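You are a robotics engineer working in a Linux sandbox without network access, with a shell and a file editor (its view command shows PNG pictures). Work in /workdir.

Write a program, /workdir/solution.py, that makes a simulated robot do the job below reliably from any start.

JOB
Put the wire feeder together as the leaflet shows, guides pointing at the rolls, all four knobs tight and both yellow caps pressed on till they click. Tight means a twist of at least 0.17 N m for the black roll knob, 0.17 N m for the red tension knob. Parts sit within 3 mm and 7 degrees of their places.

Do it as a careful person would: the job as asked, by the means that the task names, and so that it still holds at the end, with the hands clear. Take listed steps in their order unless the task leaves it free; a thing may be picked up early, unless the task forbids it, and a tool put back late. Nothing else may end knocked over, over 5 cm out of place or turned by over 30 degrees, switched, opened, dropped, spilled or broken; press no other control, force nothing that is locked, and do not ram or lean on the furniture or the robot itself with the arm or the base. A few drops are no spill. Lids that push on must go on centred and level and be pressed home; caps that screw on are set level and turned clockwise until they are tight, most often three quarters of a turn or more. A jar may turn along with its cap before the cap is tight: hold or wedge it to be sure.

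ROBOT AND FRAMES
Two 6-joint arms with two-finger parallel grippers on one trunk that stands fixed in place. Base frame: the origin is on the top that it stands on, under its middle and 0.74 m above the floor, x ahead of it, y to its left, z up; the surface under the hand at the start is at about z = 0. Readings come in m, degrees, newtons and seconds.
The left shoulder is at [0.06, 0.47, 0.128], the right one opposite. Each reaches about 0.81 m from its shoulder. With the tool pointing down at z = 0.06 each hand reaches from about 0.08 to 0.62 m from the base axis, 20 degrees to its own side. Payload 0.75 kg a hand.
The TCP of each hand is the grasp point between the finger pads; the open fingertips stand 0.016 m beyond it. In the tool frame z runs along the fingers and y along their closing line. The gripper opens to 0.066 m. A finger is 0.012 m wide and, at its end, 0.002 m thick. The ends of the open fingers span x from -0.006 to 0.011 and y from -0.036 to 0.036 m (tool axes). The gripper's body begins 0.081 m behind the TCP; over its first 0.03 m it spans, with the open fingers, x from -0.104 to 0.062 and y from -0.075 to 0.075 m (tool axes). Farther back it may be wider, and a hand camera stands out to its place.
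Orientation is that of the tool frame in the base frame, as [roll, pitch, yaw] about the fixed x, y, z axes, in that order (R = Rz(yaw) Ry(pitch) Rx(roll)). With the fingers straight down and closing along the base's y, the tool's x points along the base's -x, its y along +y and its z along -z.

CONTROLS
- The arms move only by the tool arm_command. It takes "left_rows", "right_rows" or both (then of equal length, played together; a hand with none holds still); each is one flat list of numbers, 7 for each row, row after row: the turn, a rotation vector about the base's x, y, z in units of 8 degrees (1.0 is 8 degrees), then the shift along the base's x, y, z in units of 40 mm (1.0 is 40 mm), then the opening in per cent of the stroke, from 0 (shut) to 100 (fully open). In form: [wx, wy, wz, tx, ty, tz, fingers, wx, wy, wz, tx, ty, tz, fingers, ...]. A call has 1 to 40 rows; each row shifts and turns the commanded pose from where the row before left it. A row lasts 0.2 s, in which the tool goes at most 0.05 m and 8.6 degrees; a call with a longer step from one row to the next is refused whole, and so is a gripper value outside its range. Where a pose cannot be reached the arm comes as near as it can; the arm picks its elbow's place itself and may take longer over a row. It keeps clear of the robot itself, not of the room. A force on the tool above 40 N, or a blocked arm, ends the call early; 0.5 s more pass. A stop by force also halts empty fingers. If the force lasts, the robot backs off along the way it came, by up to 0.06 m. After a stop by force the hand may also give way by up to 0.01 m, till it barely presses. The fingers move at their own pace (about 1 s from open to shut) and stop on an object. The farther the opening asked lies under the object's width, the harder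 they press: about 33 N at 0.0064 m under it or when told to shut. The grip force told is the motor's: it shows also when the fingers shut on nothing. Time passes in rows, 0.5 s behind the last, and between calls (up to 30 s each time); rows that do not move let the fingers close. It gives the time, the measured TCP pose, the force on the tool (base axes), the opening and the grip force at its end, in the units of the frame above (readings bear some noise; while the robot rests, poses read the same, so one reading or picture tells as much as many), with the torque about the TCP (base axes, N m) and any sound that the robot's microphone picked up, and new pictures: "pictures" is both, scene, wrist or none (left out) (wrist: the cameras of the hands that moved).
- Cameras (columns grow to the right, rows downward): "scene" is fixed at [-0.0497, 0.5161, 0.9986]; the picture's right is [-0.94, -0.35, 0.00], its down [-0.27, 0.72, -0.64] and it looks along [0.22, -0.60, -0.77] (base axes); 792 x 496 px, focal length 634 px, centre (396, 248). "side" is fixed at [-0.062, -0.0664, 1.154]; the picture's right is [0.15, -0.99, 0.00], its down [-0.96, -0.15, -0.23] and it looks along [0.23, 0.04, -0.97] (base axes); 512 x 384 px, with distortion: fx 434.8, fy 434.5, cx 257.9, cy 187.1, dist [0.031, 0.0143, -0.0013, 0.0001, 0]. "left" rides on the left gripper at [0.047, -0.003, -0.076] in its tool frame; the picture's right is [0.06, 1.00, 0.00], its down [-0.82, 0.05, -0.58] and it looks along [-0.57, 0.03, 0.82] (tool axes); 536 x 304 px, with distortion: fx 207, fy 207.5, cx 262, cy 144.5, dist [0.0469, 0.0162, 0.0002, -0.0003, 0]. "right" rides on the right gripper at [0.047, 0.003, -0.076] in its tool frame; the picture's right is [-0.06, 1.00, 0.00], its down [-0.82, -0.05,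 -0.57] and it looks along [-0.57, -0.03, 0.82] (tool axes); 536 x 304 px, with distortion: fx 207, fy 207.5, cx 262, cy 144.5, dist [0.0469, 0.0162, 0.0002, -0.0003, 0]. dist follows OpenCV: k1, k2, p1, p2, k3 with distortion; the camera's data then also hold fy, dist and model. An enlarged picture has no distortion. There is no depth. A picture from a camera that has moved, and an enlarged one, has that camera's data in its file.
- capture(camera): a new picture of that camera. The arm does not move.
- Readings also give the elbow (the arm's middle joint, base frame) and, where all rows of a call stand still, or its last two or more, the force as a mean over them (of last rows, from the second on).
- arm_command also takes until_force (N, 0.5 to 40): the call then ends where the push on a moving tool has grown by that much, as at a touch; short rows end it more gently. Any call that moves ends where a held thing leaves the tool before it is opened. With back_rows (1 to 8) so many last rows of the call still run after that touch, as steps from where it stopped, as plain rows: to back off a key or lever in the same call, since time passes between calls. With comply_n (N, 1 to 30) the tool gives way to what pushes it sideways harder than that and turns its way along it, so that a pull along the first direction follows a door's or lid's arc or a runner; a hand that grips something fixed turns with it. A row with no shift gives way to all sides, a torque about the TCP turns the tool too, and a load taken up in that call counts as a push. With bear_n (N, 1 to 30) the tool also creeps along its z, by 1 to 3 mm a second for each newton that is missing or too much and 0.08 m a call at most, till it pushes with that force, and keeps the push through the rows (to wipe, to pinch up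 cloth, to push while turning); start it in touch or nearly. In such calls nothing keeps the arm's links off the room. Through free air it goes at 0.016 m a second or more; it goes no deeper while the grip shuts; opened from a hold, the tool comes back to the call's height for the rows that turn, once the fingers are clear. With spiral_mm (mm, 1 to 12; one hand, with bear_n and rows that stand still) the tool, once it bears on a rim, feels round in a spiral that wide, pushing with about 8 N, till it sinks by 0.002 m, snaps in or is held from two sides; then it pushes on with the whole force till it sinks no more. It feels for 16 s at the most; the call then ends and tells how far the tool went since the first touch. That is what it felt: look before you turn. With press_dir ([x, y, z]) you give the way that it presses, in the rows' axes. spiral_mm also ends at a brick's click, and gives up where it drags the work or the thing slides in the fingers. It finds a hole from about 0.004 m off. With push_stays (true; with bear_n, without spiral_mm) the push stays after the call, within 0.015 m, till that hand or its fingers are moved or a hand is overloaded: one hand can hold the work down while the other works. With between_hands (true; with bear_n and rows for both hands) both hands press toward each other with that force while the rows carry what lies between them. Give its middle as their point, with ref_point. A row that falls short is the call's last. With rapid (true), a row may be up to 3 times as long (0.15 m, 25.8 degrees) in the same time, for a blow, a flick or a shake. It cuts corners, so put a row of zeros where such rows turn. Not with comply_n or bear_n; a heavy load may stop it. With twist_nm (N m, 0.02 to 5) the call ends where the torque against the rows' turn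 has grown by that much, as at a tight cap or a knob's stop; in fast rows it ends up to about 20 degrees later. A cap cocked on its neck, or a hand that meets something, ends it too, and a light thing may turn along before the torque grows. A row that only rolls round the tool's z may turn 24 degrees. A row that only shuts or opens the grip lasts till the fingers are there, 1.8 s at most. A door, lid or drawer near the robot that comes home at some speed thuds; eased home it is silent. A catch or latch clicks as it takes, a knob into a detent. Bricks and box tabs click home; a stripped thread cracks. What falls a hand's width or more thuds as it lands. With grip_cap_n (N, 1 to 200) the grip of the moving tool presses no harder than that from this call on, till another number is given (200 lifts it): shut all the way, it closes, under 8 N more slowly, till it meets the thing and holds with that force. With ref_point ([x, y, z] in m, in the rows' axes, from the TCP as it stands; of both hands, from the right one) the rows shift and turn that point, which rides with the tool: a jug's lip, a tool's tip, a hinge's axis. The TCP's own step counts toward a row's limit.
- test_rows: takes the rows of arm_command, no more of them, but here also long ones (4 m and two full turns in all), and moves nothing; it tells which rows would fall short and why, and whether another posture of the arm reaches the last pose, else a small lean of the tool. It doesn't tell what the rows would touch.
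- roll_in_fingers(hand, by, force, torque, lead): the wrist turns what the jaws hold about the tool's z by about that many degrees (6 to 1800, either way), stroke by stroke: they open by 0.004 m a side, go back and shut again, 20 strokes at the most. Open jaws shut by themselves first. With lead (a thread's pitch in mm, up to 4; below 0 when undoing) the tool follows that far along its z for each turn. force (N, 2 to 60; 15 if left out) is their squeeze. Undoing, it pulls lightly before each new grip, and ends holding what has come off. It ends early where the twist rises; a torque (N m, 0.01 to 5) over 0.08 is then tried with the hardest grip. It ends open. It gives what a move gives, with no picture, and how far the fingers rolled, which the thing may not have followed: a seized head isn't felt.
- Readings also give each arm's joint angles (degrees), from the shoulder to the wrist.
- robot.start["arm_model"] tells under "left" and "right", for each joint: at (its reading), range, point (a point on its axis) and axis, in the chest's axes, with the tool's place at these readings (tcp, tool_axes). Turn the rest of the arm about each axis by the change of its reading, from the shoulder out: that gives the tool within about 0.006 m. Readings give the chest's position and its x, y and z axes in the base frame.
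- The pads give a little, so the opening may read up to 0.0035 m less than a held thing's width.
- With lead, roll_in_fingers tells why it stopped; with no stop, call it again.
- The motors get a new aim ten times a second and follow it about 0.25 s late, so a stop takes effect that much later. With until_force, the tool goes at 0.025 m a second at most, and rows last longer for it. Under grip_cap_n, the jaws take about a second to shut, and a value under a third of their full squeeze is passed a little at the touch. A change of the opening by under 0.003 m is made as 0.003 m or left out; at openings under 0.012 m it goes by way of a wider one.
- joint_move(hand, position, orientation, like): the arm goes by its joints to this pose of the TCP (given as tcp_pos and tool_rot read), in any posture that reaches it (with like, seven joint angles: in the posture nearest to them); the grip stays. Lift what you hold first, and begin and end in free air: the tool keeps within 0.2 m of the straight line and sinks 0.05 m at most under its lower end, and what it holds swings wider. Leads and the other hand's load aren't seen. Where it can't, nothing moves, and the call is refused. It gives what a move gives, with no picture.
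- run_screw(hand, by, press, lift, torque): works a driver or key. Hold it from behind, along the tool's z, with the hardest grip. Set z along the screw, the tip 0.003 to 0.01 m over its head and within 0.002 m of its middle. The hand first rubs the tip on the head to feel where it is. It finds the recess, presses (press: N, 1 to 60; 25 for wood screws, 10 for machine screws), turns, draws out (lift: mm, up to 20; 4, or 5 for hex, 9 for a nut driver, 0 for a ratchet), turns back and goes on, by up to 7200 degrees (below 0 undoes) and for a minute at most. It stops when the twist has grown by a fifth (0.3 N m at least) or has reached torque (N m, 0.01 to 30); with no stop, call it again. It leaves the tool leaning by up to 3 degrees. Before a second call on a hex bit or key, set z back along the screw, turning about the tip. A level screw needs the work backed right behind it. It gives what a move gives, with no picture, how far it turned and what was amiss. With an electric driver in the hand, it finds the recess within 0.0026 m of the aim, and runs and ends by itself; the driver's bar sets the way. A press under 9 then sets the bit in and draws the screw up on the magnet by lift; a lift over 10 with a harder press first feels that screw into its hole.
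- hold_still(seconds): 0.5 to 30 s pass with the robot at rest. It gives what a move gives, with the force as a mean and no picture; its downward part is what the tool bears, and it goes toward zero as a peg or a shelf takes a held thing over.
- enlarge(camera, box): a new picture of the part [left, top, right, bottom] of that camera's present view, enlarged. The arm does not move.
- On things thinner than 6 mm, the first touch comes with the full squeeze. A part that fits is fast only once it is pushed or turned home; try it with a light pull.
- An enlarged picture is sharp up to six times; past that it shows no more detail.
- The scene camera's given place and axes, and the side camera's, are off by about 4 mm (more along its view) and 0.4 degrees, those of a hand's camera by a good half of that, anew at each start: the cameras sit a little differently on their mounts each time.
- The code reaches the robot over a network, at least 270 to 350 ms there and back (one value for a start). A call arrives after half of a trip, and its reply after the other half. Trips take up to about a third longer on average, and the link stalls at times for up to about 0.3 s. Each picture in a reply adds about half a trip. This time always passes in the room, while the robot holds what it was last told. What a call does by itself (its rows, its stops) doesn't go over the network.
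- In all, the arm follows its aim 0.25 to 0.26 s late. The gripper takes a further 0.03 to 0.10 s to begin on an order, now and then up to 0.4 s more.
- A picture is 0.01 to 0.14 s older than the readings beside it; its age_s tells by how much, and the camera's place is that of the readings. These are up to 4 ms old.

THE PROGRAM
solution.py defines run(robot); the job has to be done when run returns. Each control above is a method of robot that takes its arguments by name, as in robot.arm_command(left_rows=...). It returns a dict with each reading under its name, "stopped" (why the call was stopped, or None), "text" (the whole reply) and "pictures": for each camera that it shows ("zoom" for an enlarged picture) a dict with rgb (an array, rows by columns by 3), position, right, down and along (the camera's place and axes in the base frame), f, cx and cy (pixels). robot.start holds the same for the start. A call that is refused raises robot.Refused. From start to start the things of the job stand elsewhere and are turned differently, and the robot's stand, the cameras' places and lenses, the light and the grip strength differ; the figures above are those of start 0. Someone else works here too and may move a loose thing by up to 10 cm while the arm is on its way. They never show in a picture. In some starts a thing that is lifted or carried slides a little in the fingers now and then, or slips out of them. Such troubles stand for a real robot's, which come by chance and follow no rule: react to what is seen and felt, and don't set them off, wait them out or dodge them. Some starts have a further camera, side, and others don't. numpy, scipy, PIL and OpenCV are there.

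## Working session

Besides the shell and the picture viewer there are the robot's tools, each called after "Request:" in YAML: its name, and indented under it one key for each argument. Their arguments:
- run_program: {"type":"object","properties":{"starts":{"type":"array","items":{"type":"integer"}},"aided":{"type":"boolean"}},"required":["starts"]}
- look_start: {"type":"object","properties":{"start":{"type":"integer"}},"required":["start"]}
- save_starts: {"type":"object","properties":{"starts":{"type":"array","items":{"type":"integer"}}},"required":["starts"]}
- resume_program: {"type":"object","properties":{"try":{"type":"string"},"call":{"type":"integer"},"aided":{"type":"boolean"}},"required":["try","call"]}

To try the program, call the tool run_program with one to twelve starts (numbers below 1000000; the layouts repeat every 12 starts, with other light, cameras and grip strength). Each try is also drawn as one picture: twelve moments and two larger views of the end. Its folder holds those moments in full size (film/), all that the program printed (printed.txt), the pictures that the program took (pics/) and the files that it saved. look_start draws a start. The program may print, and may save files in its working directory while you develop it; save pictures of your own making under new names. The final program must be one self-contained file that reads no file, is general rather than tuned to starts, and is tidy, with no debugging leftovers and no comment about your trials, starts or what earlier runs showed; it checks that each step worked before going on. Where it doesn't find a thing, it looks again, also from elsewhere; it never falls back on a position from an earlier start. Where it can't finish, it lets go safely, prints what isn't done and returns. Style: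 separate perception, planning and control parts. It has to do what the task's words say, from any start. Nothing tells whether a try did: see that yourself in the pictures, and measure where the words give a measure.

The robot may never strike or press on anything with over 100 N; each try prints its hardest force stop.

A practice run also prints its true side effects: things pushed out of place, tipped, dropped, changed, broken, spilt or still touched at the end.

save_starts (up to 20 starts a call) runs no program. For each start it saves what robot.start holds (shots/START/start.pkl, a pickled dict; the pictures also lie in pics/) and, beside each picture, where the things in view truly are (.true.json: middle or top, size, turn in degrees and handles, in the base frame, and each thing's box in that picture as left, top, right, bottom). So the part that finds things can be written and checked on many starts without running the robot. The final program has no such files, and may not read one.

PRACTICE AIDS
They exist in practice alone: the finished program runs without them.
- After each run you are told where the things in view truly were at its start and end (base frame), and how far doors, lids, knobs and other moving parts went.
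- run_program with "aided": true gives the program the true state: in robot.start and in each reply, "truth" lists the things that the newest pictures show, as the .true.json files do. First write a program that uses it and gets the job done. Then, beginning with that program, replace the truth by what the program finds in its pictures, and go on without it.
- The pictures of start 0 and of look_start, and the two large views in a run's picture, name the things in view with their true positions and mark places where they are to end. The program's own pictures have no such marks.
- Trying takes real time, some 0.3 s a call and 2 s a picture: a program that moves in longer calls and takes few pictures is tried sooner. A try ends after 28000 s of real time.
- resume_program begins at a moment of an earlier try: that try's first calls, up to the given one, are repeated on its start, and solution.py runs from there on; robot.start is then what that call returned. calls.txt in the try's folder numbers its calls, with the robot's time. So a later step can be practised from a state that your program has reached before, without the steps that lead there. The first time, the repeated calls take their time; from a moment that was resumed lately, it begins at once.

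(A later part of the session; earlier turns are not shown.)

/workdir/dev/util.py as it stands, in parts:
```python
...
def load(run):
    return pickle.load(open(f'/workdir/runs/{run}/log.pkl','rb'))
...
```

```bash
cd /workdir && cat src/20_shapes.py src/30_fit.py src/50_kinematics.py
```

```text
# =============================================================================
# The feeder and its parts (millimetres)
# =============================================================================
# The plate's frame lies on its top face, in the middle pocket: x runs along the wire (blue to
# brass), y toward the motor. A part's frame lies under its middle; a guide points along its x.

PLATE_HEIGHT = 34 * MM
POCKETS = [(-94, 0), (0, 0), (94, 0)]
SHAFTS = [(-45, -20), (45, -20)]
PINS = [(-19, 46.1), (19, 46.1)]
STUDS = [(-71, 46.1), (71, 46.1)]


def plate_shape():
    shape = Solid(3.0).box((-118, -55, -8), (118, 70, 0)).box((-115.5, -52.5, -34), (115.5, 67.5, -8))
    shape.box((-26, 70, -34), (26, 122, 17), edges=False).turned((0, 96, -8), X, [(26, 25), (110, 25)], edges=False)
    shape.box((-141, -5, -34), (141, 20, -28), edges=False)
    shape.spacing = 2 * MM
    for x, y in POCKETS:
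        shape.square_mark((x, y, 0), 23, 15)
    for x, y in SHAFTS:
        shape.turned((x, y, 0), Z, [(0, 14.9), (5.6, 14.9)]).turned((x, y, 0), Z, [(19.2, 2.8), (30.2, 2.8)])
        shape.box((x - 5.7, y - 5.7, 5.6), (x + 5.7, y + 5.7, 19.2))
    for x, y in PINS:
        shape.turned((x, y, 0), Z, [(0, 3.9), (25.9, 3.9)])
    for x, y in STUDS:
        shape.turned((x, y, 0), Z, [(0, 3.7), (32.7, 3.7)])
    return shape


def guide_shape(tail):
    shape = Solid(1.2).box((-10.9, -6.9, 0), (10.9, 6.9, 29.9)).turned((0, 0, 21), X, NOSE, soft=(1,))
    return shape.turned((0, 0, 21), -X, tail, soft=range(1, len(tail) - 1))


def roll_shape():
    shape = Solid(1.5).turned((0, 0, 0), Z, [(0.3, 19.9), (13.3, 19.9), (14, 19.4)], soft=(1,))
    shape.spacing = 0.8 * MM
    return shape.square_mark((0, 0, 14), 12.5, 12.5).square_mark((0, 0, 0.3), 12.5, 12.5, -Z)


def lever_shape():
    shape = Solid(2.0).box((-37, -12, 0), (37, 12, 18)).box((-11, -45, 0), (11, -12, 3), edges=False)
    shape.turned((0, -28, 0), Z, [(4.5, 15), (17, 15), (18, 14.3)], soft=(1,)).round_mark((0, -28, 18), 11)
    shape.turned((0, -28, 0), Z, [(18, 5.5), (23, 4)], edges=False)
    shape.spacing = 1 * MM
    for x in (-26, 26):
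        shape.round_mark((x, 0, 18), 4.65).round_mark((x, 0, 0), 4.65, -Z)
    return shape


def knob_shape(radius, height, chamfer):
    return Solid(1.2).turned((0, 0, 0), Z, [(0, radius), (height - chamfer, radius), (height, radius - chamfer)])


NOSE = [(10.9, 4.95), (17.2, 4.95), (28.1, 1.7)]
PLATE = plate_shape()
# =============================================================================
# Perception: pictures, and fitting shapes to their edges
# =============================================================================

class View:
    """One picture with its camera model. `pose` is the camera's place in the base frame."""

    def __init__(self, picture):
        self.rgb = np.ascontiguousarray(picture['rgb'], np.uint8)
        self.image = cv2.GaussianBlur(self.rgb.astype(np.float32), (0, 0), 0.6)
        self.focal = np.array([picture['f'], picture.get('fy', picture['f'])], float)
        self.centre = np.array([picture['cx'], picture['cy']], float) - 0.5
        self.distortion = np.array(picture.get('dist', np.zeros(5)), float)
        axes = np.column_stack([picture[name] for name in ('right', 'down', 'along')])
        left, _, right = np.linalg.svd(axes)
        self.pose = frame(picture['position'], left @ right)
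        self.size = np.array(self.rgb.shape[1::-1])
        self.free = np.ones(self.rgb.shape[:2], bool)

    def pixels(self, points):
        """Pixel places of points given in the camera's frame."""
        depth = np.maximum(points[:, 2], 1e-3)
        x, y = np.clip(points[:, 0] / depth, -3, 3), np.clip(points[:, 1] / depth, -3, 3)
        k1, k2, p1, p2, k3 = self.distortion
        r2 = x * x + y * y
        gain = 1 + r2 * (k1 + r2 * (k2 + r2 * k3))
        bent = np.stack([x * gain + 2 * p1 * x * y + p2 * (r2 + 2 * x * x),
                         y * gain + p1 * (r2 + 2 * y * y) + 2 * p2 * x * y], axis=1)
        return bent * self.focal + self.centre

    def pixels_of_base(self, points):
        return self.pixels(carry(inverse(self.pose), np.atleast_2d(points)))

    def on_level(self, pixels, height):
        """Where the sight lines through pixels meet a level plane, in the base frame."""
        matrix = np.array([[self.focal[0], 0, self.centre[0]], [0, self.focal[1], self.centre[1]], [0, 0, 1]])
        flat = cv2.undistortPoints(np.reshape(pixels, (-1, 1, 2)).astype(float), matrix, self.distortion)[:, 0]
        rays = np.c_[flat, np.ones(len(flat))] @ self.pose[:3, :3].T
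        return self.pose[:3, 3] + rays * ((height - self.pose[2, 3]) / np.minimum(rays[:, 2:], -1e-3))

    def shows(self, pixels, border=2):
        """Which pixel places lie in the picture and aren't covered by the fingers."""
        inside = ((pixels >= border) & (pixels <= self.size - 1 - border)).all(axis=1)
        column, row = np.round(pixels[inside]).astype(int).T
        inside[inside] = self.free[row, column]
        return inside

    @cached_property
    def edge_maps(self):
        """How clear an edge there is at each pixel (0 to 255), for each of eight directions of its normal."""
        by_column = cv2.Sobel(self.image, cv2.CV_32F, 1, 0, scale=0.25)
        by_row = cv2.Sobel(self.image, cv2.CV_32F, 0, 1, scale=0.25)
        cc, cr, rr = ((a * b).sum(axis=2) for a, b in ((by_column, by_column), (by_column, by_row), (by_row, by_row)))
        floor = cc + rr + (6.0 + 0.1 * self.image.mean(axis=2)) ** 2
        maps = []
        for angle in np.arange(8) * np.pi / 8:
            c, s = float(np.cos(angle)), float(np.sin(angle))
            clear = ((c * c * cc + 2 * c * s * cr + s * s * rr) / floor) ** 3 * self.free
            maps.append(np.uint8(255 * cv2.GaussianBlur(clear, (0, 0), 1.0)))
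        return np.array(maps)

    def sample(self, pixels):
        pixels = pixels.astype(np.float32)
        return cv2.remap(self.image, pixels[..., 0], pixels[..., 1], cv2.INTER_LINEAR, borderMode=cv2.BORDER_REPLICATE)


@dataclass
class Fit:
    """A shape's pose in a camera's frame, with how firmly the picture fixes it."""
    pose: np.ndarray
    information: np.ndarray
    support: float
    count: int


class EdgeSet:
    """The visible edge points of a solid at a pose in a view's camera frame."""

    def __init__(self, view, solid, pose, screens=()):
        points, directions, outline = solid.edges_from(inverse(pose)[:3, 3])
        in_camera = carry(pose, points)
        seen = view.shows(view.pixels(in_camera)) & (in_camera[:, 2] > 0.02)
        for other, other_pose, margin in screens:
            back = inverse(other_pose)
            seen[seen] = ~other.hides(back[:3, 3], carry(back, in_camera[seen]), margin)
        self.view, self.points, self.directions, self.outline = view, points[seen], directions[seen], outline[seen]

    def __len__(self):
        return len(self.points)

    def project(self, pose):
        """Pixel places of the points, and the edges' normals in the picture."""
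        pixels = self.view.pixels(carry(pose, self.points))
        along = unit(self.view.pixels(carry(pose, self.points + 1e-4 * self.directions)) - pixels)
        return pixels, along[:, ::-1] * (1, -1)

    def slopes(self, pose, pixels, normals):
        """How each point moves along its normal (pixels) with a small step of the pose."""
        in_camera = carry(pose, self.points)
        by_shift = np.stack([((self.view.pixels(in_camera + 1e-5 * axis) - pixels) * normals).sum(axis=1)
                             for axis in (X, Y, Z)], axis=1) / 1e-5
        return np.c_[np.cross(in_camera - pose[:3, 3], by_shift), by_shift]

    def candidates(self, pixels, normals, reach):
        """Colour edges found along each normal: their offsets (pixels) and strengths (0 to 1)."""
        offsets = np.arange(-reach - 1.5, reach + 1.6, 0.5)
        line = pixels[:, None] + offsets[:, None] * normals[:, None]
        aside = (normals[:, ::-1] * (1, -1))[:, None]
        colour = sum(self.view.sample(line + k * aside) for k in (-1.2, 0, 1.2)) / 3
        jump = np.linalg.norm(colour[:, 3:] - colour[:, :-3], axis=2)
        level = colour[:, 2:-3].mean(axis=2)
        before, peak, after = jump[:, :-2], jump[:, 1:-1], jump[:, 2:]
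        places = offsets[2:-3] + 0.25 + 0.25 * np.clip((before - after) / np.minimum(before - 2 * peak + after, -1e-6), -1, 1)
        contrast = (peak / (4.0 + 0.07 * level)) ** 2
        return places, np.where((peak > before) & (peak >= after), contrast / (1 + contrast), 0.0) ** 2


def slide_onto_edges(view, solid, pose, reach, screens=()):
    """Tries all shifts of the solid's edges across the picture: gives the best one (pixels) and its score."""
    edges = EdgeSet(view, solid, pose, screens)
    if len(edges) < 10:
        return np.zeros(2), 0.0
    pixels, normals = edges.project(pose)
    bins = np.round(np.arctan2(normals[:, 1], normals[:, 0]) * 8 / np.pi).astype(int) % 8
    reach, stride = int(reach), 1 + len(edges) // 200
    votes = np.zeros((2 * reach + 1, 2 * reach + 1), np.int32)
    for (column, row), direction in zip(np.round(pixels[::stride]).astype(int) - reach, bins[::stride]):
        patch = view.edge_maps[direction, max(row, 0):row + 2 * reach + 1, max(column, 0):column + 2 * reach + 1]
        top, left = max(-row, 0), max(-column, 0)
        votes[top:top + patch.shape[0], left:left + patch.shape[1]] += patch
    row, column = np.unravel_index(votes.argmax(), votes.shape)
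    return np.array([column, row]) - reach, votes.max() / 255 / len(bins[::stride])


def match_edges(places, strengths, expected, spread):
    """Softly pairs edge points with the candidates near them: gives offsets to go, and weights."""
    misses = places - expected[:, None]
    odds = strengths * np.exp(-0.5 * (misses / spread) ** 2)
    total = odds.sum(axis=1) + 1e-9
    return (odds * misses).sum(axis=1) / total, total / (total + 0.15)


def refine_pose(view, solid, pose, covariance, reach=5.0, screens=(), prior=None):
    """Moves a solid (pose in the camera's frame) until its edges lie on the picture's edges.

    The covariance is that of a step (see `nudged`) away from the prior pose; reach is how
    many pixels the edges may be off at first.
    """
    prior = pose if prior is None else prior
    stiffness = np.linalg.inv(covariance)
    for reach, spreads in ((reach, np.geomspace(reach / 2, 1.0, 5)), (3.0, (1.0, 0.8, 0.7, 0.6))):
        edges = EdgeSet(view, solid, pose, screens)
        if len(edges) < 10:
            return Fit(pose, np.zeros((6, 6)), 0.0, len(edges))
        pixels, normals = edges.project(pose)
        places, strengths = edges.candidates(pixels, normals, reach)
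        slopes = edges.slopes(pose, pixels, normals)
        from_prior, step = step_between(prior, pose), np.zeros(6)
        for spread in np.repeat(spreads, 2):
            misses, weights = match_edges(places, strengths, slopes @ step, spread)
            pull = slopes.T * (weights / (1.5 * spread) ** 2)
            information = pull @ slopes
            step += np.linalg.solve(information + stiffness, pull @ misses - stiffness @ (from_prior + step))
        pose = nudged(pose, step)
    near = strengths * np.exp(-0.5 * ((places - (slopes @ step)[:, None]) / 0.8) ** 2)
    return Fit(pose, information, float(near.max(axis=1).mean()), len(edges))


def locate(view, solid, pose, covariance, screens=(), guesses=1):
    """Finds a solid near an expected pose: slides several guesses onto the edges and refines the best."""
    edges = EdgeSet(view, solid, pose, screens)
    if len(edges) < 10:
        return Fit(pose, np.zeros((6, 6)), 0.0, len(edges))
    middle = edges.points.mean(axis=0, keepdims=True)
    pixel = view.pixels(carry(pose, middle))[0]
    moves = np.column_stack([view.pixels(carry(nudged(pose, 1e-5 * step), middle))[0] - pixel for step in np.eye(6)]) / 1e-5
    in_pixels = moves @ covariance @ moves.T + 0.25 * np.eye(2)
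    step_per_pixel = covariance @ moves.T @ np.linalg.inv(in_pixels)
    reach = np.clip(3 * np.sqrt(in_pixels.diagonal().max()), 3, 70)
    steps = np.random.default_rng(0).normal(size=(guesses, 6)) @ np.linalg.cholesky(covariance).T
    steps[0] = 0
    slid = []
    for step in steps:
        step = step - step_per_pixel @ moves @ step
        shift, score = slide_onto_edges(view, solid, nudged(pose, step), reach, screens)
        slid.append((score, nudged(pose, step + step_per_pixel @ shift)))
    slid.sort(key=lambda entry: -entry[0])
    starts = [start for _, start in slid[:1 + guesses // 10]] + [pose]
    fits = [refine_pose(view, solid, start, covariance, 6.0, screens, pose) for start in starts]
    return max(fits, key=lambda fit: fit.support * min(1.0, fit.count / (0.7 * len(edges))))


def in_axes(covariance, rotation):
    """The covariance of a step, for a step whose two vectors are multiplied by the rotation."""
    both = np.kron(np.eye(2), rotation)
    return both @ covariance @ both.T


def about_point(covariance, lever):
    """The covariance of a step, taken about a point that lies a lever away from its own."""
    move = np.eye(6)
    move[3:, :3] = np.cross(np.eye(3), lever).T
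    return move @ covariance @ move.T


def scatter(degrees, millimetres):
    """A step's covariance from its standard deviations."""
    return np.diag(np.r_[np.broadcast_to(degrees, 3) * DEG, np.broadcast_to(millimetres, 3) * MM] ** 2)
# =============================================================================
# Control: the arm's joints
# =============================================================================

class Chain:
    """The six turning joints of an arm, from the robot's own model. Angles are in radians."""

    USED = [0, 1, 3, 4, 5, 6]

    def __init__(self, start, side):
        model = start['arm_model'][side]
        chest = frame(start['chest position'], np.transpose(start['chest axes']))
        self.rest = np.array(model['at'])[self.USED] * DEG
        self.limits = np.array(model['range'])[self.USED] * DEG
        self.points = carry(chest, np.array(model['point'])[self.USED])
        self.axes = unit(np.array(model['axis'])[self.USED] @ chest[:3, :3].T)
        self.tool = chest @ frame(model['tcp'], Rotation.from_matrix(np.transpose(model['tool_axes'])).as_matrix())
        self.shoulder = self.points[1]

    def place(self, angles):
        """The tool's pose at these angles, and a point and the direction of each joint's axis."""
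        moved, points, axes = np.eye(4), [], []
        for point, axis, angle in zip(self.points, self.axes, angles - self.rest):
            points.append(carry(moved, point))
            axes.append(moved[:3, :3] @ axis)
            rotation = turn(axis * angle)
            moved = moved @ frame(point - rotation @ point, rotation)
        return moved @ self.tool, np.array(points), np.array(axes)

    def pose(self, angles):
        return self.place(angles)[0]

    def slopes(self, angles):
        """The tool's pose, and its step for a small turn of each joint."""
        pose, points, axes = self.place(angles)
        return pose, np.c_[axes, np.cross(axes, pose[:3, 3] - points)].T

    def solve(self, pose, guess):
        """The angles near a guess that give a pose, and by how much (m or rad) they miss it."""
        angles = np.array(guess, float)
        for _ in range(30):
            reached, slopes = self.slopes(angles)
            miss = step_between(reached, pose)
            if np.abs(miss).max() < 1e-5:
                break
            change = np.linalg.solve(slopes.T @ slopes + 1e-5 * np.eye(6), slopes.T @ miss)
            angles += change * min(1.0, 0.5 / np.abs(change).max())
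        return angles, np.abs(miss).max()
```

```bash
cd /workdir && cat dev/build.py dev/logwrap.py dev/util.py dev/mover.py dev/fric.py dev/armerr1.py dev/plate0.py dev/fing2.py; cat mont.py
```

```text
import glob,sys
def source(upto='zz'):
    return '\n\n'.join(open(f).read().rstrip()+'\n' for f in sorted(glob.glob('/workdir/src/*.py')) if f.split('/')[-1][:2]<=upto)
if __name__=='__main__':
    s=source()
    open('/workdir/dev/feeder.py','w').write(s)
    if len(sys.argv)>1:
        if sys.argv[1]!='final':
            s=s.replace("import itertools\n","import os as _os\n_os.environ['OPENBLAS_NUM_THREADS']='1'\nimport itertools\n",1)
            for f in sys.argv[1:]:
                if f!='dev': s+='\n\n'+open(f).read()
            s+=open('/workdir/dev/logwrap.py').read()
        open('/workdir/solution.py','w').write(s)

# ---- development wrapper ----
import pickle as _pk, time as _tm, traceback as _tb, cv2 as _cv
class _Log:
    def __init__(s, robot):
        s._r=robot; s.Refused=robot.Refused; s.start=robot.start; s.log=[]; s._add('start',{},robot.start)
    def _add(s,name,kw,r):
        q={k:v for k,v in r.items() if k!='pictures'}
        q['pictures']={c:{**{k:v for k,v in p.items() if k!='rgb'},'png':_cv.imencode('.jpg',p['rgb'],[_cv.IMWRITE_JPEG_QUALITY,98,_cv.IMWRITE_JPEG_SAMPLING_FACTOR,_cv.IMWRITE_JPEG_SAMPLING_FACTOR_444])[1].tobytes()} for c,p in r.get('pictures',{}).items()}
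        s.log.append((name,kw,q))
    def __getattr__(s,name):
        f=getattr(s._r,name)
        def g(**kw):
            try: r=f(**kw)
            except s.Refused as e:
                s.log.append((name,kw,{'refused':str(e),'pictures':{}})); raise
            s._add(name,kw,r); return r
        return g
_run=run
def run(robot):
    global LOG
    L=LOG=_Log(robot); t0=_tm.time()
    import sys as _sys
    _so=_sys.stdout; _sys.stdout=open('out.txt','w',buffering=1)
    try: _run(L)
    except Exception: print(_tb.format_exc()); print(_tb.format_exc()[-600:],file=_so)
    finally:
        _sys.stdout.close(); _sys.stdout=_so
        print('real time',round(_tm.time()-t0),'cpu',round(_tm.process_time()),'calls',len(L.log))
        _pk.dump(L.log,open('log.pkl','wb'))
import pickle, cv2, numpy as np, sys, glob
sys.path.insert(0,'/workdir')
from mont import mont
def load(run):
    return pickle.load(open(f'/workdir/runs/{run}/log.pkl','rb'))
def pic(p):
    q=dict(p); q['rgb']=cv2.imdecode(np.frombuffer(p['png'],np.uint8),1); return q
def shots(L,cams=('right','left','zoom')):
    out=[]
    for i,(n,kw,r) in enumerate(L):
        for c in r['pictures']:
            if c in cams: out.append((i,c,r))
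    return out
np.set_printoptions(precision=2,suppress=True,linewidth=200)
def overlay(view,items,scale=2,crop=None,gain=1.0):
    import feeder as F
    im=np.clip(view.rgb*float(gain),0,255).astype(np.uint8)
    im=cv2.resize(im,None,fx=scale,fy=scale,interpolation=cv2.INTER_CUBIC)
    for it in items:
        solid,pose=it[:2]; col=it[2] if len(it)>2 else (255,0,255)
        e=F.EdgeSet(view,solid,pose,it[3] if len(it)>3 else ())
        if len(e)==0: continue
        px,n=e.project(pose)
        for p in (px+0.5)*scale-0.5: cv2.circle(im,(int(round(p[0]*16)),int(round(p[1]*16))),12,col,-1,cv2.LINE_AA,4)
    if crop is not None:
        l,t,r,b=[int(c*scale) for c in crop]; im=im[max(t,0):b,max(l,0):r]
    return im
import numpy as np, os, sys
from scipy.spatial.transform import Rotation as Rot
class M:
    def __init__(s,robot,h='right'):
        s.robot=robot;s.h=h;s.p=np.array(robot.start[h+'_tcp_pos']);s.e=np.array([0.,0,180]);s.g=100
    def R(s,e): return Rot.from_euler('z',e[2],degrees=True)*Rot.from_euler('xyz',[180+e[0],e[1],0],degrees=True)
    def go(s,p=None,e=None,g=None,still=1,**k):
        p=s.p if p is None else np.array(p,float); e=s.e if e is None else np.array(e,float)
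        if g is not None: s.g=g
        n=int(max(1,np.ceil(np.linalg.norm(p-s.p)/0.045),np.ceil(np.linalg.norm(e-s.e)/8)))
        rows=[]
        for i in range(n):
            w=(s.R(s.e+(e-s.e)*(i+1)/n)*s.R(s.e+(e-s.e)*i/n).inv()).as_rotvec(degrees=True)
            rows+=list(w/8)+list((p-s.p)/n/0.04)+[s.g]
        rows+=([0]*6+[s.g])*still
        s.p=p;s.e=e
        r=s.robot.arm_command(**{s.h+'_rows':[float(x) for x in rows]},**k)
        print(p,e,r['t'],r[s.h+'_tcp_pos'],r[s.h+'_tool_rot'],r['stopped'])
        return r
from shapecal import *
from fing import tool
def cmds(L,h='right'):
    ch=Chain(L[0][2],h); T=tool(L[0][2],h); q,_=ch.solve(T,ch.rest); C=T.copy(); qc=q; out=[(0,qc,q,L[0][2])]
    for i,(n,kw,r) in enumerate(L):
        if n=='arm_command' and h+'_rows' in kw and 'refused' not in r:
            for row in np.reshape(kw[h+'_rows'],(-1,7)): C=nudged(C,np.r_[row[:3]*8*DEG,row[3:6]*.04])
            q,_=ch.solve(tool(r,h),np.array(r[h+'_joint angles'])[ch.USED]*DEG); qc,_=ch.solve(C,q); out.append((i,qc,q,r))
    return ch,out
if __name__=='__main__':
  for run in ('004_start0','004_start2','004_start6'):
    ch,O=cmds(load(run)); Q=np.array([o[2] for o in O])/DEG; C=np.array([o[1] for o in O])/DEG; d=np.diff(Q,axis=0); lag=(C-Q)[1:]
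    print(run)
    for j in range(6): print('  j',j,'+',lag[d[:,j]>1.5,j][:11],'-',lag[d[:,j]<-1.5,j][:11])
  ch,O=cmds(load('003_start0')[:73]); Q=np.array([o[2] for o in O])/DEG; C=np.array([o[1] for o in O])/DEG
  for k in list(range(3,20))+list(range(31,43)): print(k,(Q[k]-Q[3]),(C-Q)[k])
from shapecal import *
from scipy.optimize import least_squares
out=pickle.load(open('/workdir/tmp/armerr.pkl','rb'))
RM=turn(np.array([-26.87,-28.52,90.2])*DEG)
MO={'004_start0':(46.64+.67+2.6,3.41-1.44,-75.8+1.07),'004_start2':(48.03-4.53+2.6,2.5,-75.84+2.84),'004_start6':(46.15-3.97+2.6,3.69,-75.83)}
def torques(ch,q):
    T,P,A=ch.place(q); masses=[(1,(P[1]+P[2]*2)/3,0.8),(2,(P[2]+P[3])/2,0.32),(3,(P[3]+P[4])/2,0.41),(4,P[4]*.6+P[5]*.4,0.11),(5,carry(T,(-0.012,0,-0.09)),0.6)]
    return np.array([sum(m*9.81*np.cross(c-P[j],-Z)@A[j] for k,c,m in masses if k>=j) for j in range(6)])
def gn(f,n):
    x=np.zeros(n)
    for it in range(3):
        r=f(x); J=np.array([f(x+1e-3*e)-r for e in np.eye(n)]).T/1e-3; w=np.ones(len(r))
        if it: w[n:]=1/np.sqrt(1+(r[n:]/2)**2)
        x=x-np.linalg.solve(J.T*w@J,J.T@(w*r))
    return type('S',(),dict(x=x,fun=f(x)))
for run,(ch,res) in out.items():
    d=np.zeros(6); qp=res[0]['q']
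    for r in res: d=np.clip(d+(r['q']-qp)/(0.2*DEG),-1,1); qp=r['q']; r['d']=d; r['tau']=torques(ch,r['q'])
    med=np.median([r['fit'].support for r in res if r['fit']])
    O=[r for r in res if r['fit'] and r['fit'].support>med-0.075]
    def err(x,r):
        dq=x[:6]+x[6:12]*r['tau']+x[12:18]*r['d']
        Tt=ch.pose(r['q']+dq*DEG); M=frame(np.array(MO[run])*MM,turn(x[18:21]*DEG)@RM); W=upright(np.array((272,-180,34))*MM+x[21:24]*MM,-90*DEG)
        return Tt,M,W
    def fun(x,sig):
        o=[x/sig]
        for r in O:
            Tt,M,W=err(x,r); e=step_between(Tt,W@inverse(r['fit'].pose)@inverse(M)); o.append(np.r_[e[:3]/DEG/0.15,e[3:]/MM/0.5])
        return np.concatenate(o)
    for nm,sg in (('off',[3]*6+[1e-3]*12),('off+grav',[3]*6+[2]*6+[1e-3]*6),('all',[3]*6+[2]*6+[.5]*6)):
        sig=np.array(sg+[.3]*3+[10,10,3]); s=gn(lambda x:fun(x,sig),24); R=s.fun[24:].reshape(-1,6)*[.15,.15,.15,.5,.5,.5]
        print(run,nm,'rms',R.std(0),'mad',np.median(np.abs(R),0)*1.48)
        if nm!='off+grav': print('  off',s.x[:6],'grav',s.x[6:12],'dir',s.x[12:18],'mount',s.x[18:21],'plate',s.x[21:])
    if run[-1]=='6':
        for r,e in zip(O[:20],R): print(r['i'],r['c'][0],(r['q']/DEG).round(0),r['d'].round(0).astype(int),e)
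from util import *
from feeder import *
P0=dict(L=120,y0=-62,y1=62,th=6,px=96,py=-7.5,pl=22,pw=16,sx=46,sy=-27.5,dr=15,dh=5,sq=6,sh=17,tr=3,tht=28,ix=19.5,iy=40,ir=4,ih=26,ox=72.5,orr=4,oh=32)
def plate(p,spacing=3.0):
    g=type('P',(),p)
    s=Solid(spacing).box((-g.L,g.y0,-g.th),(g.L,g.y1,0))
    for x in (-g.px,0,g.px): s.square_mark((x,g.py,0),g.pl,g.pw)
    for k in (-1,1):
        s.turned((k*g.sx,g.sy,0),Z,[(0,g.dr),(g.dh,g.dr)])
        s.box((k*g.sx-g.sq,g.sy-g.sq,g.dh),(k*g.sx+g.sq,g.sy+g.sq,g.sh))
        s.turned((k*g.sx,g.sy,0),Z,[(g.sh,g.tr),(g.tht,g.tr)])
        s.turned((k*g.ix,g.iy,0),Z,[(0,g.ir),(g.ih,g.ir)])
        s.turned((k*g.ox,g.iy,0),Z,[(0,g.orr),(g.oh,g.orr)])
    s.box((-32,62,-26),(19,116,24),edges=False).turned((19,88,-2),X,[(0,23),(80,23)],edges=False)
    return s
def teal(view):
    im=view.image; r,g,b=im[...,0],im[...,1],im[...,2]
    return ((np.minimum(g,b*1.15)-r)/(g+8)>0.22)
def acquire(view,solid,T,screens=()):
    m=teal(view).astype(np.float32); im=view.image
    wood=((im[...,0]-im[...,2])/(im[...,0]+8)>0.25)&(im[...,0]>50)
    sc=m-wood
    t=np.zeros(m.shape,np.float32)
    C=np.array([(-.12,-.062,0),(.12,-.062,0),(.12,.062,0),(-.12,.062,0)]); pts=np.concatenate([np.linspace(a,b,10) for a,b in zip(C,np.roll(C,-1,0))])
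    def score(T):
        t[:]=0; cv2.fillPoly(t,[np.round(view.pixels(carry(T,pts))*8).astype(np.int32)],1,shift=3); return (t*sc).sum()
    best=score(T)
    for st in (8,4,2,1):
        for it in range(8):
            imp=False
            for k in range(6):
                for sg in (-1,1):
                    d=np.zeros(6); d[k]=sg*st*(0.3*DEG if k<3 else MM)
                    T2=nudged(T,d); s2=score(T2)
                    if s2>best+5: best,T,imp=s2,T2,True
            if not imp: break
    return T
def fingermask(view):
    im=cv2.GaussianBlur(view.image,(0,0),1.5); dark=((im.max(2)<55)&~teal(view)).astype(np.uint8)
    dark=cv2.morphologyEx(dark,cv2.MORPH_OPEN,np.ones((5,5)))
    n,lab=cv2.connectedComponents(dark); ids=set(lab[-1,:])|set(lab[150:,0])|set(lab[150:,-1]); ids.discard(0)
    view.free=cv2.dilate(np.isin(lab,list(ids)).astype(np.uint8),np.ones((11,11)))==0
COV=np.diag([(4*DEG)**2]*3+[(20*MM)**2]*3)
if __name__=='__main__':
    S=plate(P0); out={}
    for run in ('004_start0','004_start2','004_start6'):
        L=load(run)
        v=View(pic(L[0][2]['pictures']['scene'])); W=upright((0.285,-0.183,0.026),-90*DEG)
        ys,xs=np.nonzero(teal(v)); q=v.on_level(np.c_[xs,ys],0.026); q=q[np.linalg.norm(q-W[:3,3],axis=1)<0.16]
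        (cx,cy),(w,h),a=cv2.minAreaRect((q[:,:2]*1000).astype(np.float32)); print(run,cx,cy,w,h,a)
        W=upright((cx*MM,cy*MM,0.026),-90*DEG+wrapped(a*DEG,np.pi/2))
        ims=[];res=[]
        for i,c,r in shots(L,('right','zoom')):
            v=View(pic(r['pictures'][c])); fingermask(v)
            T=acquire(v,S,inverse(v.pose)@W)
            f=refine_pose(v,S,T,COV,8); f=refine_pose(v,S,f.pose,COV,4)
            d=step_between(v.pose,W@inverse(f.pose))
            if run[-1]=='6' and i<20: print(i,c,round(f.support,2),f.count,d[:3]/DEG,d[3:]/MM)
            res.append((i,c,f.pose,f.support))
            if i in (5,8,10,19): ims.append(overlay(v,[(S,f.pose)],1.5))
        out[run]=(W,res)
    pickle.dump(out,open('/workdir/tmp/plate0.pkl','wb'))
    mont(ims,'/workdir/tmp/a.png',2)
from shapecal import *
from fing import tool
from scipy.optimize import least_squares
names='a t e0 b1 T b0 e'.split(); p0=np.array([6,2,0,14,22,-18,0.])
u=lambda n,a=0.1,b=0.9: np.linspace(a,b,n)[:,None]
def lines(p,w):
    a,t,e0,b1,T,b0,e=p; P=[];D=[]
    for k in (-1,1):
        for A,B,uu in (((a,t,16),(b1,T,-20),u(20,.03,.85)),((a,e0,16),(-a,e0,16),u(8)),((-a,e0,16),(b0,e,-45),u(24,.03,1))):
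            A=(np.array(A)+[0,w,0])*[1,k,1]*MM;B=(np.array(B)+[0,w,0])*[1,k,1]*MM
            P.append(A+uu*(B-A)); D.append(np.tile(unit(B-A),(len(uu),1)))
    return np.concatenate(P),np.concatenate(D)
obs=[];mounts=[]
for run in ('004_start0','004_start2','004_start6'):
    L=load(run); Ms=np.array([inverse(tool(r))@View(pic(r['pictures'][c])).pose for i,c,r in shots(L,('right',))])
    M=frame(Ms[:,:3,3].mean(0),Rotation.from_matrix(Ms[:,:3,:3]).mean().as_matrix()); print(M[:3,3]*1000,Ms[:,:3,3].std(0)*1000,turn_vector(M[:3,:3])/DEG, np.std([step_between(M,m)[:3] for m in Ms],0)/DEG)
    for i in (1,3,4,7,12,15,50,51,52):
        r=L[i][2]; obs.append((len(mounts),View(pic(r['pictures']['right'])),r['right_grip_width']*500))
    mounts.append(M)
for s in (1,3,4,5,7,8,9,10,11):
    r=pickle.load(open(f'/workdir/shots/{s}/start.pkl','rb')); obs.append((len(mounts),View(r['pictures']['right']),r['right_grip_width']*500)); mounts.append(M)
n=len(mounts); x=np.r_[p0,np.zeros(6*n)]
def proj(x,o):
    g,v,w=o; d=x[7+6*g:13+6*g]; T=inverse(nudged(mounts[g],np.r_[d[:3]*DEG,d[3:]*MM])); P,D=lines(x[:7],w)
    e=EdgeSet.__new__(EdgeSet); e.view,e.points,e.directions=v,P,D; return e,*e.project(T)
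for reach,spread in ((14,7),(12,5),(8,3),(5,2),(4,1.2),(3,.8),(3,.6)):
    tg=[]
    for o in obs:
        e,px,nr=proj(x,o); pl,st=e.candidates(px,nr,reach); m,w=match_edges(pl,st**2,np.zeros(len(px)),spread); tg.append((px+nr*m[:,None],nr,np.sqrt(w)/spread))
    def res(x): return np.concatenate([((proj(x,o)[1]-t)*nr).sum(1)*w for o,(t,nr,w) in zip(obs,tg)]+[(x[:7]-p0)/4,(x[7:].reshape(n,6)/[.15,.15,.15,1.5,1.5,1.5]).ravel()*2])
    x=least_squares(res,x,max_nfev=3).x
print(dict(zip(names,x[:7].round(2).tolist()))); print(x[7:].reshape(n,6))
R=np.array([((proj(x,o)[1]-t)*nr).sum(1) for o,(t,nr,w) in zip(obs,tg)]); W=np.array([w*spread for t,nr,w in tg])**2
print(((R*W).sum(0)/W.sum(0)).reshape(2,-1).round(1)); print(W.mean(1))
import sys, numpy as np
from PIL import Image, ImageDraw
def mont(files, out, cols=2, scale=1.0, labels=None):
    ims=[Image.open(f).convert('RGB') if isinstance(f,str) else Image.fromarray(f) for f in files]
    ims=[i.resize((int(i.width*scale),int(i.height*scale)),Image.LANCZOS) for i in ims]
    w=max(i.width for i in ims);h=max(i.height for i in ims)
    rows=(len(ims)+cols-1)//cols
    M=Image.new('RGB',(w*cols,h*rows))
    for k,i in enumerate(ims):
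        M.paste(i,((k%cols)*w,(k//cols)*h))
        l = labels[k] if labels else (files[k].split('/')[-1] if isinstance(files[k],str) else str(k))
        ImageDraw.Draw(M).text(((k%cols)*w+3,(k//cols)*h+3),l,fill=(255,255,0))
    M.save(out)
if __name__=='__main__':
    mont(sys.argv[4:],sys.argv[1],int(sys.argv[2]),float(sys.argv[3]))
```

View /workdir/start0/pics/000_scene.png

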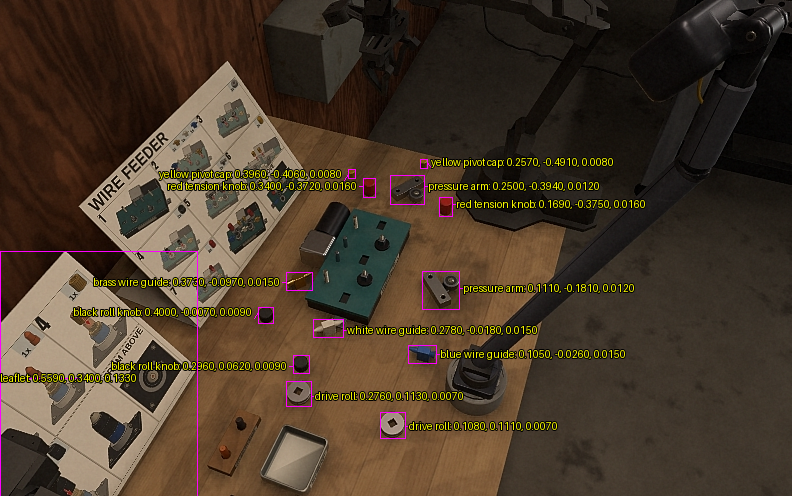

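```bash
cd /workdir && ls shots/0 shots/0/pics runs/004_start0 runs/005_start1/pics && python3 mont.py tmp/a.png 3 0.66 $(for s in 0 1 2 3 4 5 6 7 8 9 10 11; do ls shots/$s/pics/*scene.png; done) && python3 mont.py tmp/b.png 4 0.9 $(for s in 0 1 2 3 4 5 6 7 8 9 10 11; do ls shots/$s/pics/*side.png; done)
```

```text
runs/004_start0:
calls.txt
film
film.png
log.pkl
out.txt
pics
printed.txt
solution.py

runs/005_start1/pics:
000_left.json
000_left.png
000_right.json
000_right.png
000_scene.json
000_scene.png
000_side.json
000_side.png
002_zoom.json
002_zoom.png
005_zoom.json
005_zoom.png
009_scene.json
009_scene.png
010_side.json
010_side.png
011_zoom.json
011_zoom.png
012_zoom.json
012_zoom.png
013_zoom.json
013_zoom.png
014_zoom.json
014_zoom.png
015_zoom.json
015_zoom.png
016_zoom.json
016_zoom.png
017_zoom.json
017_zoom.png
018_zoom.json
018_zoom.png
019_zoom.json
019_zoom.png
021_zoom.json
021_zoom.png
022_zoom.json
022_zoom.png
023_zoom.json
023_zoom.png
024_zoom.json
024_zoom.png
025_zoom.json
025_zoom.png
026_zoom.json
026_zoom.png
027_zoom.json
027_zoom.png
028_zoom.json
028_zoom.png
029_zoom.json
029_zoom.png
030_zoom.json
030_zoom.png

shots/0:
pics
start.pkl

shots/0/pics:
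000_left.json
000_left.png
000_left.true.json
000_right.json
000_right.png
000_right.true.json
000_scene.json
000_scene.png
000_scene.true.json
000_side.json
000_side.png
000_side.true.json
```

View /workdir/tmp/a.png

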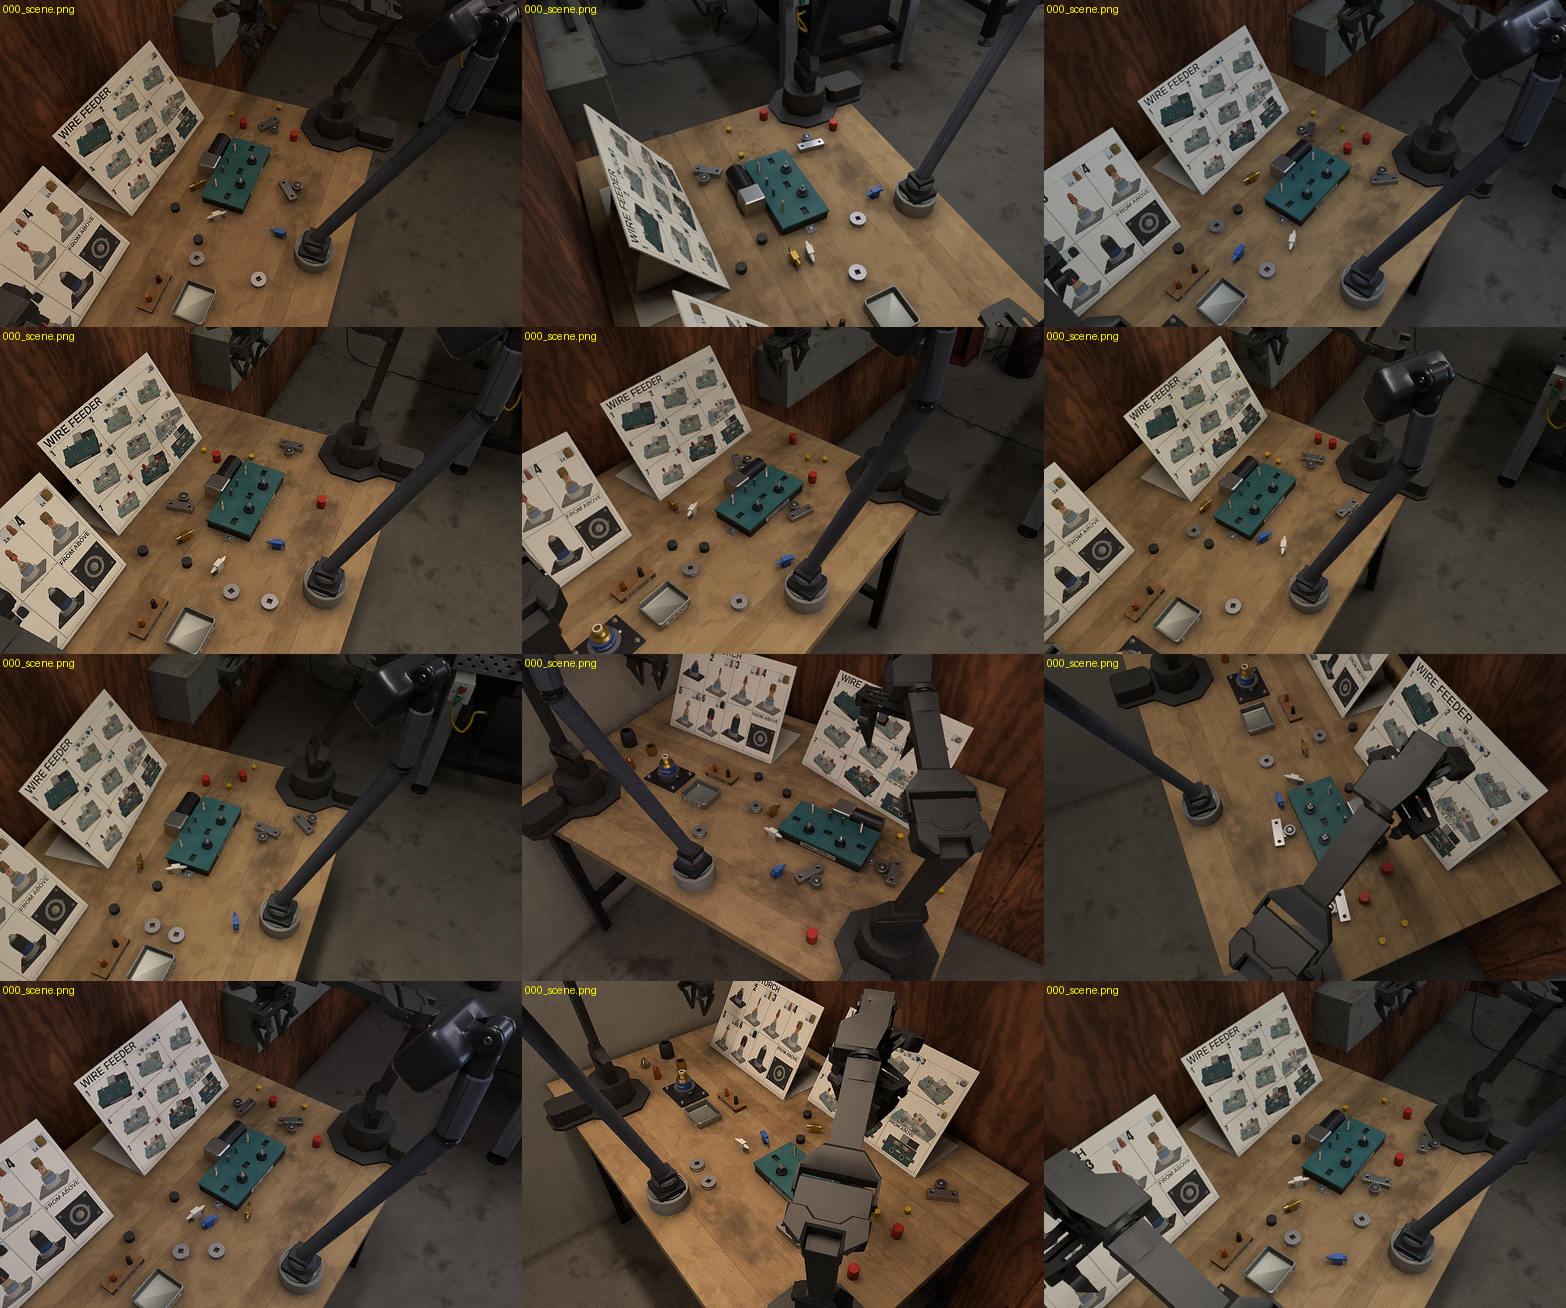

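View /workdir/tmp/b.png

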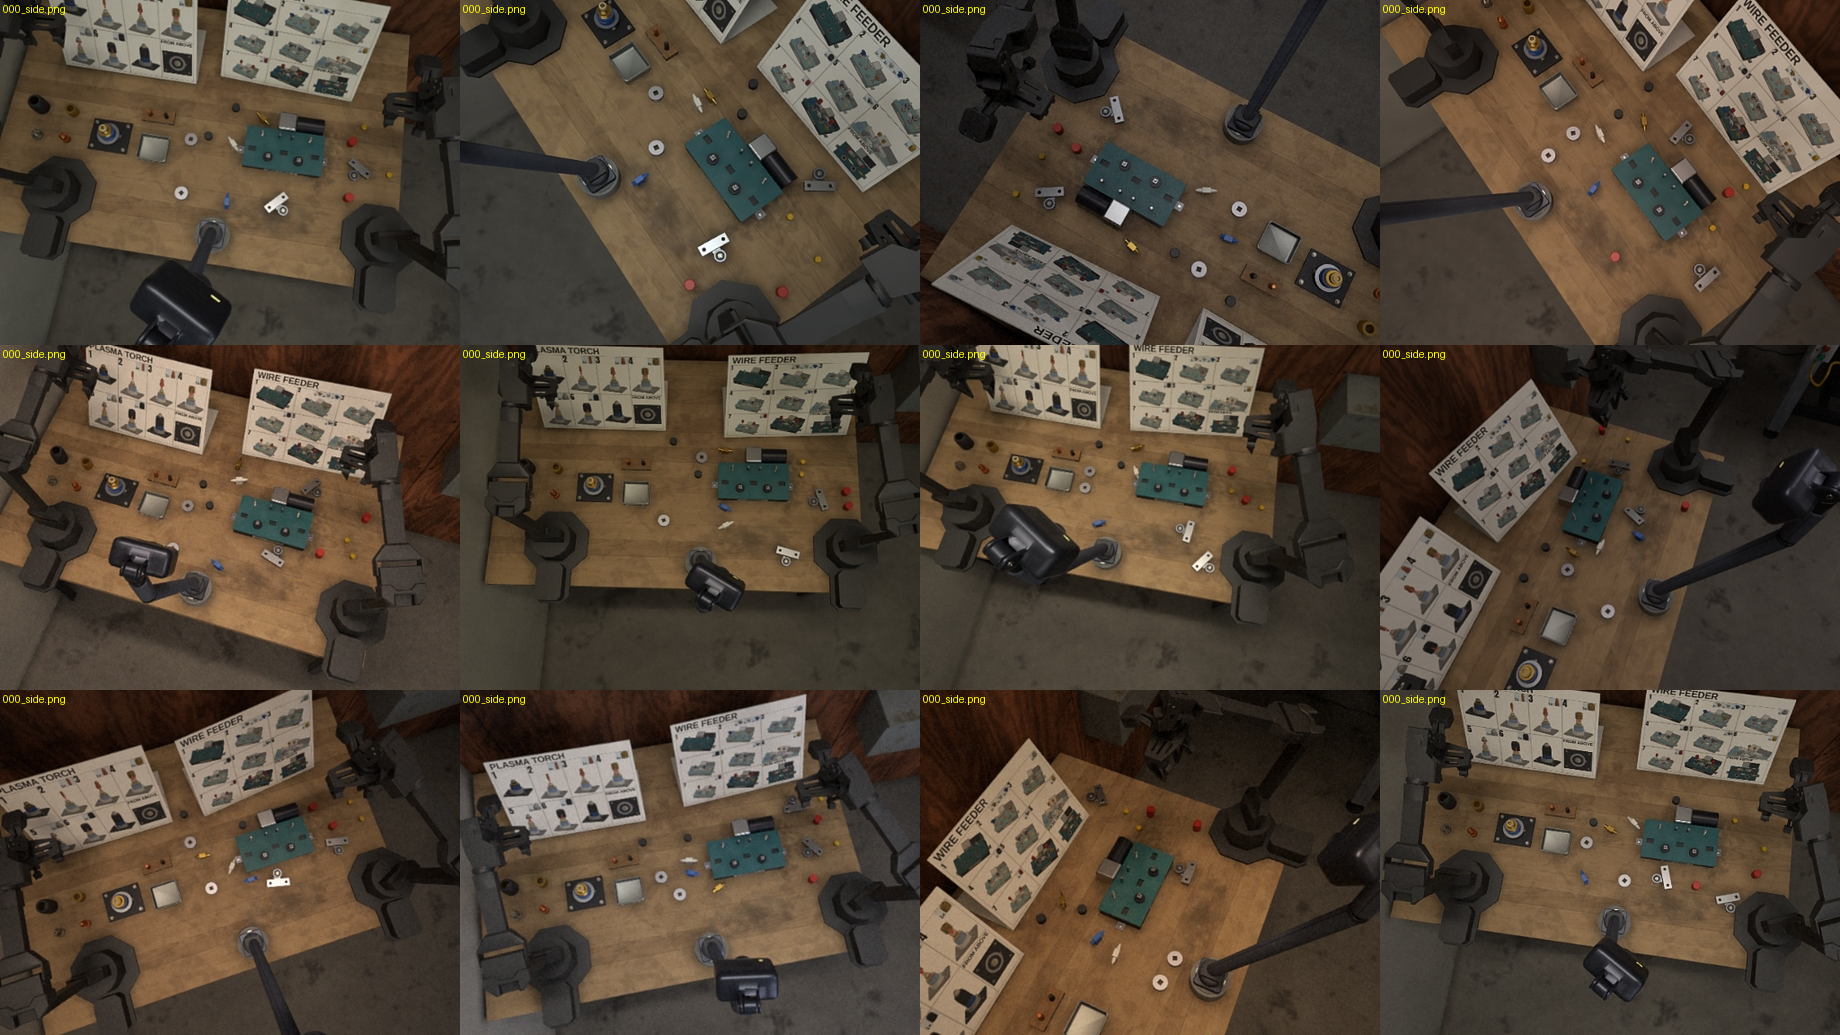

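```bash
cd /workdir && cat > dev/layouts.py <<'E'
import json,glob,numpy as np,pickle
def truth(s):
    out={}
    for f in glob.glob(f'/workdir/shots/{s}/pics/*.true.json'):
        j=json.load(open(f)); j=j if isinstance(j,list) else j.get('things',j)
        for t in j: out[(t['name'],tuple(t.get('centre',t.get('top',(0,)))))]=t
    return list(out.values())
if __name__=='__main__':
    ab={'blue wire guide':'B','white wire guide':'W','brass wire guide':'G','drive roll':'R','black roll knob':'K','pressure arm':'L','yellow pivot cap':'C','red tension knob':'T'}
    for s in range(12):
        T=sorted(truth(s),key=lambda t:t['name'])
        print(s,' '.join(f"{ab[t['name']]}({t['centre'][0]*1000:.0f},{t['centre'][1]*1000:.0f}|{np.hypot(t['centre'][0]-.06,t['centre'][1]+.47)*100:.0f})" for t in T if t['name'] in ab))
    print([ (t['name'],t['centre'],t['size'],t.get('yaw')) for t in truth(0) if t['name'] not in ab])
    st=pickle.load(open('/workdir/shots/0/start.pkl','rb')); print(st['arm_model']['right'])
E
python3 dev/layouts.py
```

```text
0 K(400,-7|57) K(296,62|58) B(105,-26|45) G(373,-97|49) R(108,111|58) R(276,113|62) L(250,-394|20) L(111,-181|29) T(169,-375|14) T(340,-372|30) W(278,-18|50) C(257,-491|20) C(396,-406|34)
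1 K(388,-65|52) K(461,-14|61) B(80,-61|41) G(347,17|57) R(157,-14|47) R(239,110|61) L(132,-308|18) L(438,-312|41) T(34,-335|14) T(198,-469|14) W(309,22|55) C(323,-344|29) C(314,-460|25)
2 K(381,4|57) K(416,180|74) B(284,108|62) G(420,-95|52) R(202,96|58) R(387,76|64) L(135,-327|16) L(417,-344|38) T(269,-353|24) T(247,-423|19) W(202,-1|49) C(333,-423|28) C(450,-428|39)
3 K(329,67|60) K(447,82|67) B(150,-65|41) G(369,3|56) R(102,84|56) R(194,96|58) L(245,-410|19) L(438,-95|53) T(89,-243|23) T(432,-286|42) W(251,48|55) C(483,-301|46) C(340,-334|31)
4 K(352,90|63) K(283,45|56) B(92,-38|43) G(457,-5|61) R(105,111|58) R(260,113|62) L(179,-205|29) L(435,-273|42) T(220,-337|21) T(381,-455|32) W(396,-24|56) C(242,-438|18) C(290,-411|24)
5 K(305,14|54) K(421,102|68) B(186,-79|41) G(389,-79|51) R(140,123|60) R(365,3|56) L(220,-383|18) L(27,-278|19) T(203,-483|14) T(253,-479|19) W(128,-81|39) C(357,-340|32) C(312,-335|29)
6 K(326,22|56) K(394,118|68) B(97,46|52) G(403,-25|56) R(216,126|62) R(281,125|63) L(125,-235|24) L(23,-323|15) T(369,-368|33) T(268,-426|21) W(302,-39|49) C(253,-483|19) C(295,-376|25)
7 K(368,-37|53) K(387,76|64) B(110,-170|30) G(281,-48|48) R(115,83|56) R(273,8|52) L(253,-394|21) L(138,-251|23) T(-1,-324|16) T(368,-529|31) W(206,-93|40) C(266,-523|21) C(379,-380|33)
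8 K(378,-93|49) K(475,87|69) B(191,-56|43) G(316,71|60) R(204,73|56) R(374,94|65) L(171,-146|34) L(207,-371|18) T(279,-379|24) T(362,-336|33) W(252,-14|49) C(274,-481|21) C(340,-467|28)
9 K(386,152|70) K(374,3|57) B(249,11|52) G(188,-64|43) R(190,63|55) R(257,112|61) L(428,-368|38) L(257,-381|22) T(161,-364|15) T(354,-431|30) W(293,14|54) C(265,-474|21) C(429,-465|37)
10 K(386,-42|54) K(473,28|65) B(306,15|54) G(444,-40|58) R(100,-17|45) R(110,55|53) L(178,-267|23) L(536,-403|48) T(199,-427|15) T(350,-418|29) W(241,36|54) C(359,-350|32) C(421,-391|37)
11 K(424,-144|49) K(311,112|63) B(127,114|59) G(291,51|57) R(135,-14|46) R(240,123|62) L(159,-126|36) L(110,-345|13) T(150,-237|25) T(214,-420|16) W(324,-17|52) C(381,-339|35) C(301,-439|24)
[('brass retaining cap', [0.31, 0.49, 0.016], [0.034, 0.034, 0.031], -90.0), ('leaflet', [0.559, 0.34, 0.133], [0.42, 0.193, 0.265], -90.0), ('copper nozzle', [0.22, 0.49, 0.023], [0.025, 0.025, 0.046], -90.0)]
{'at': [12.46, -18.41, 0.0, 100.16, -0.05, 99.03, 12.36], 'range': [[-175.0, 175.0], [-104.0, 70.0], [0.0, 0.0], [2.0, 178.0], [-175.0, 175.0], [-105.0, 126.0], [-175.0, 175.0]], 'point': [[0.06, -0.47, -0.048], [0.06, -0.47, 0.0], [0.06, -0.47, 0.0], [0.0227, -0.4783, 0.3035], [0.2159, -0.4355, 0.3322], [0.3126, -0.4142, 0.3466], [0.3112, -0.4146, 0.2418]], 'axis': [[0.0, 0.0, 1.0], [-0.2158, 0.9764, 0.0], [0.0, 0.0, 0.0], [-0.2158, 0.9764, 0.0], [0.9663, 0.2135, 0.1435], [-0.2156, 0.9765, -0.0009], [-0.0131, -0.0039, -0.9999]], 'slides': [False, False, False, False, False, False, False], 'tcp': [0.31, -0.415, 0.1468], 'tool_axes': [[-0.9999, -0.0009, 0.0123], [-0.0009, 1.0, -0.0038], [-0.0123, -0.0039, -0.9999]]}
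```

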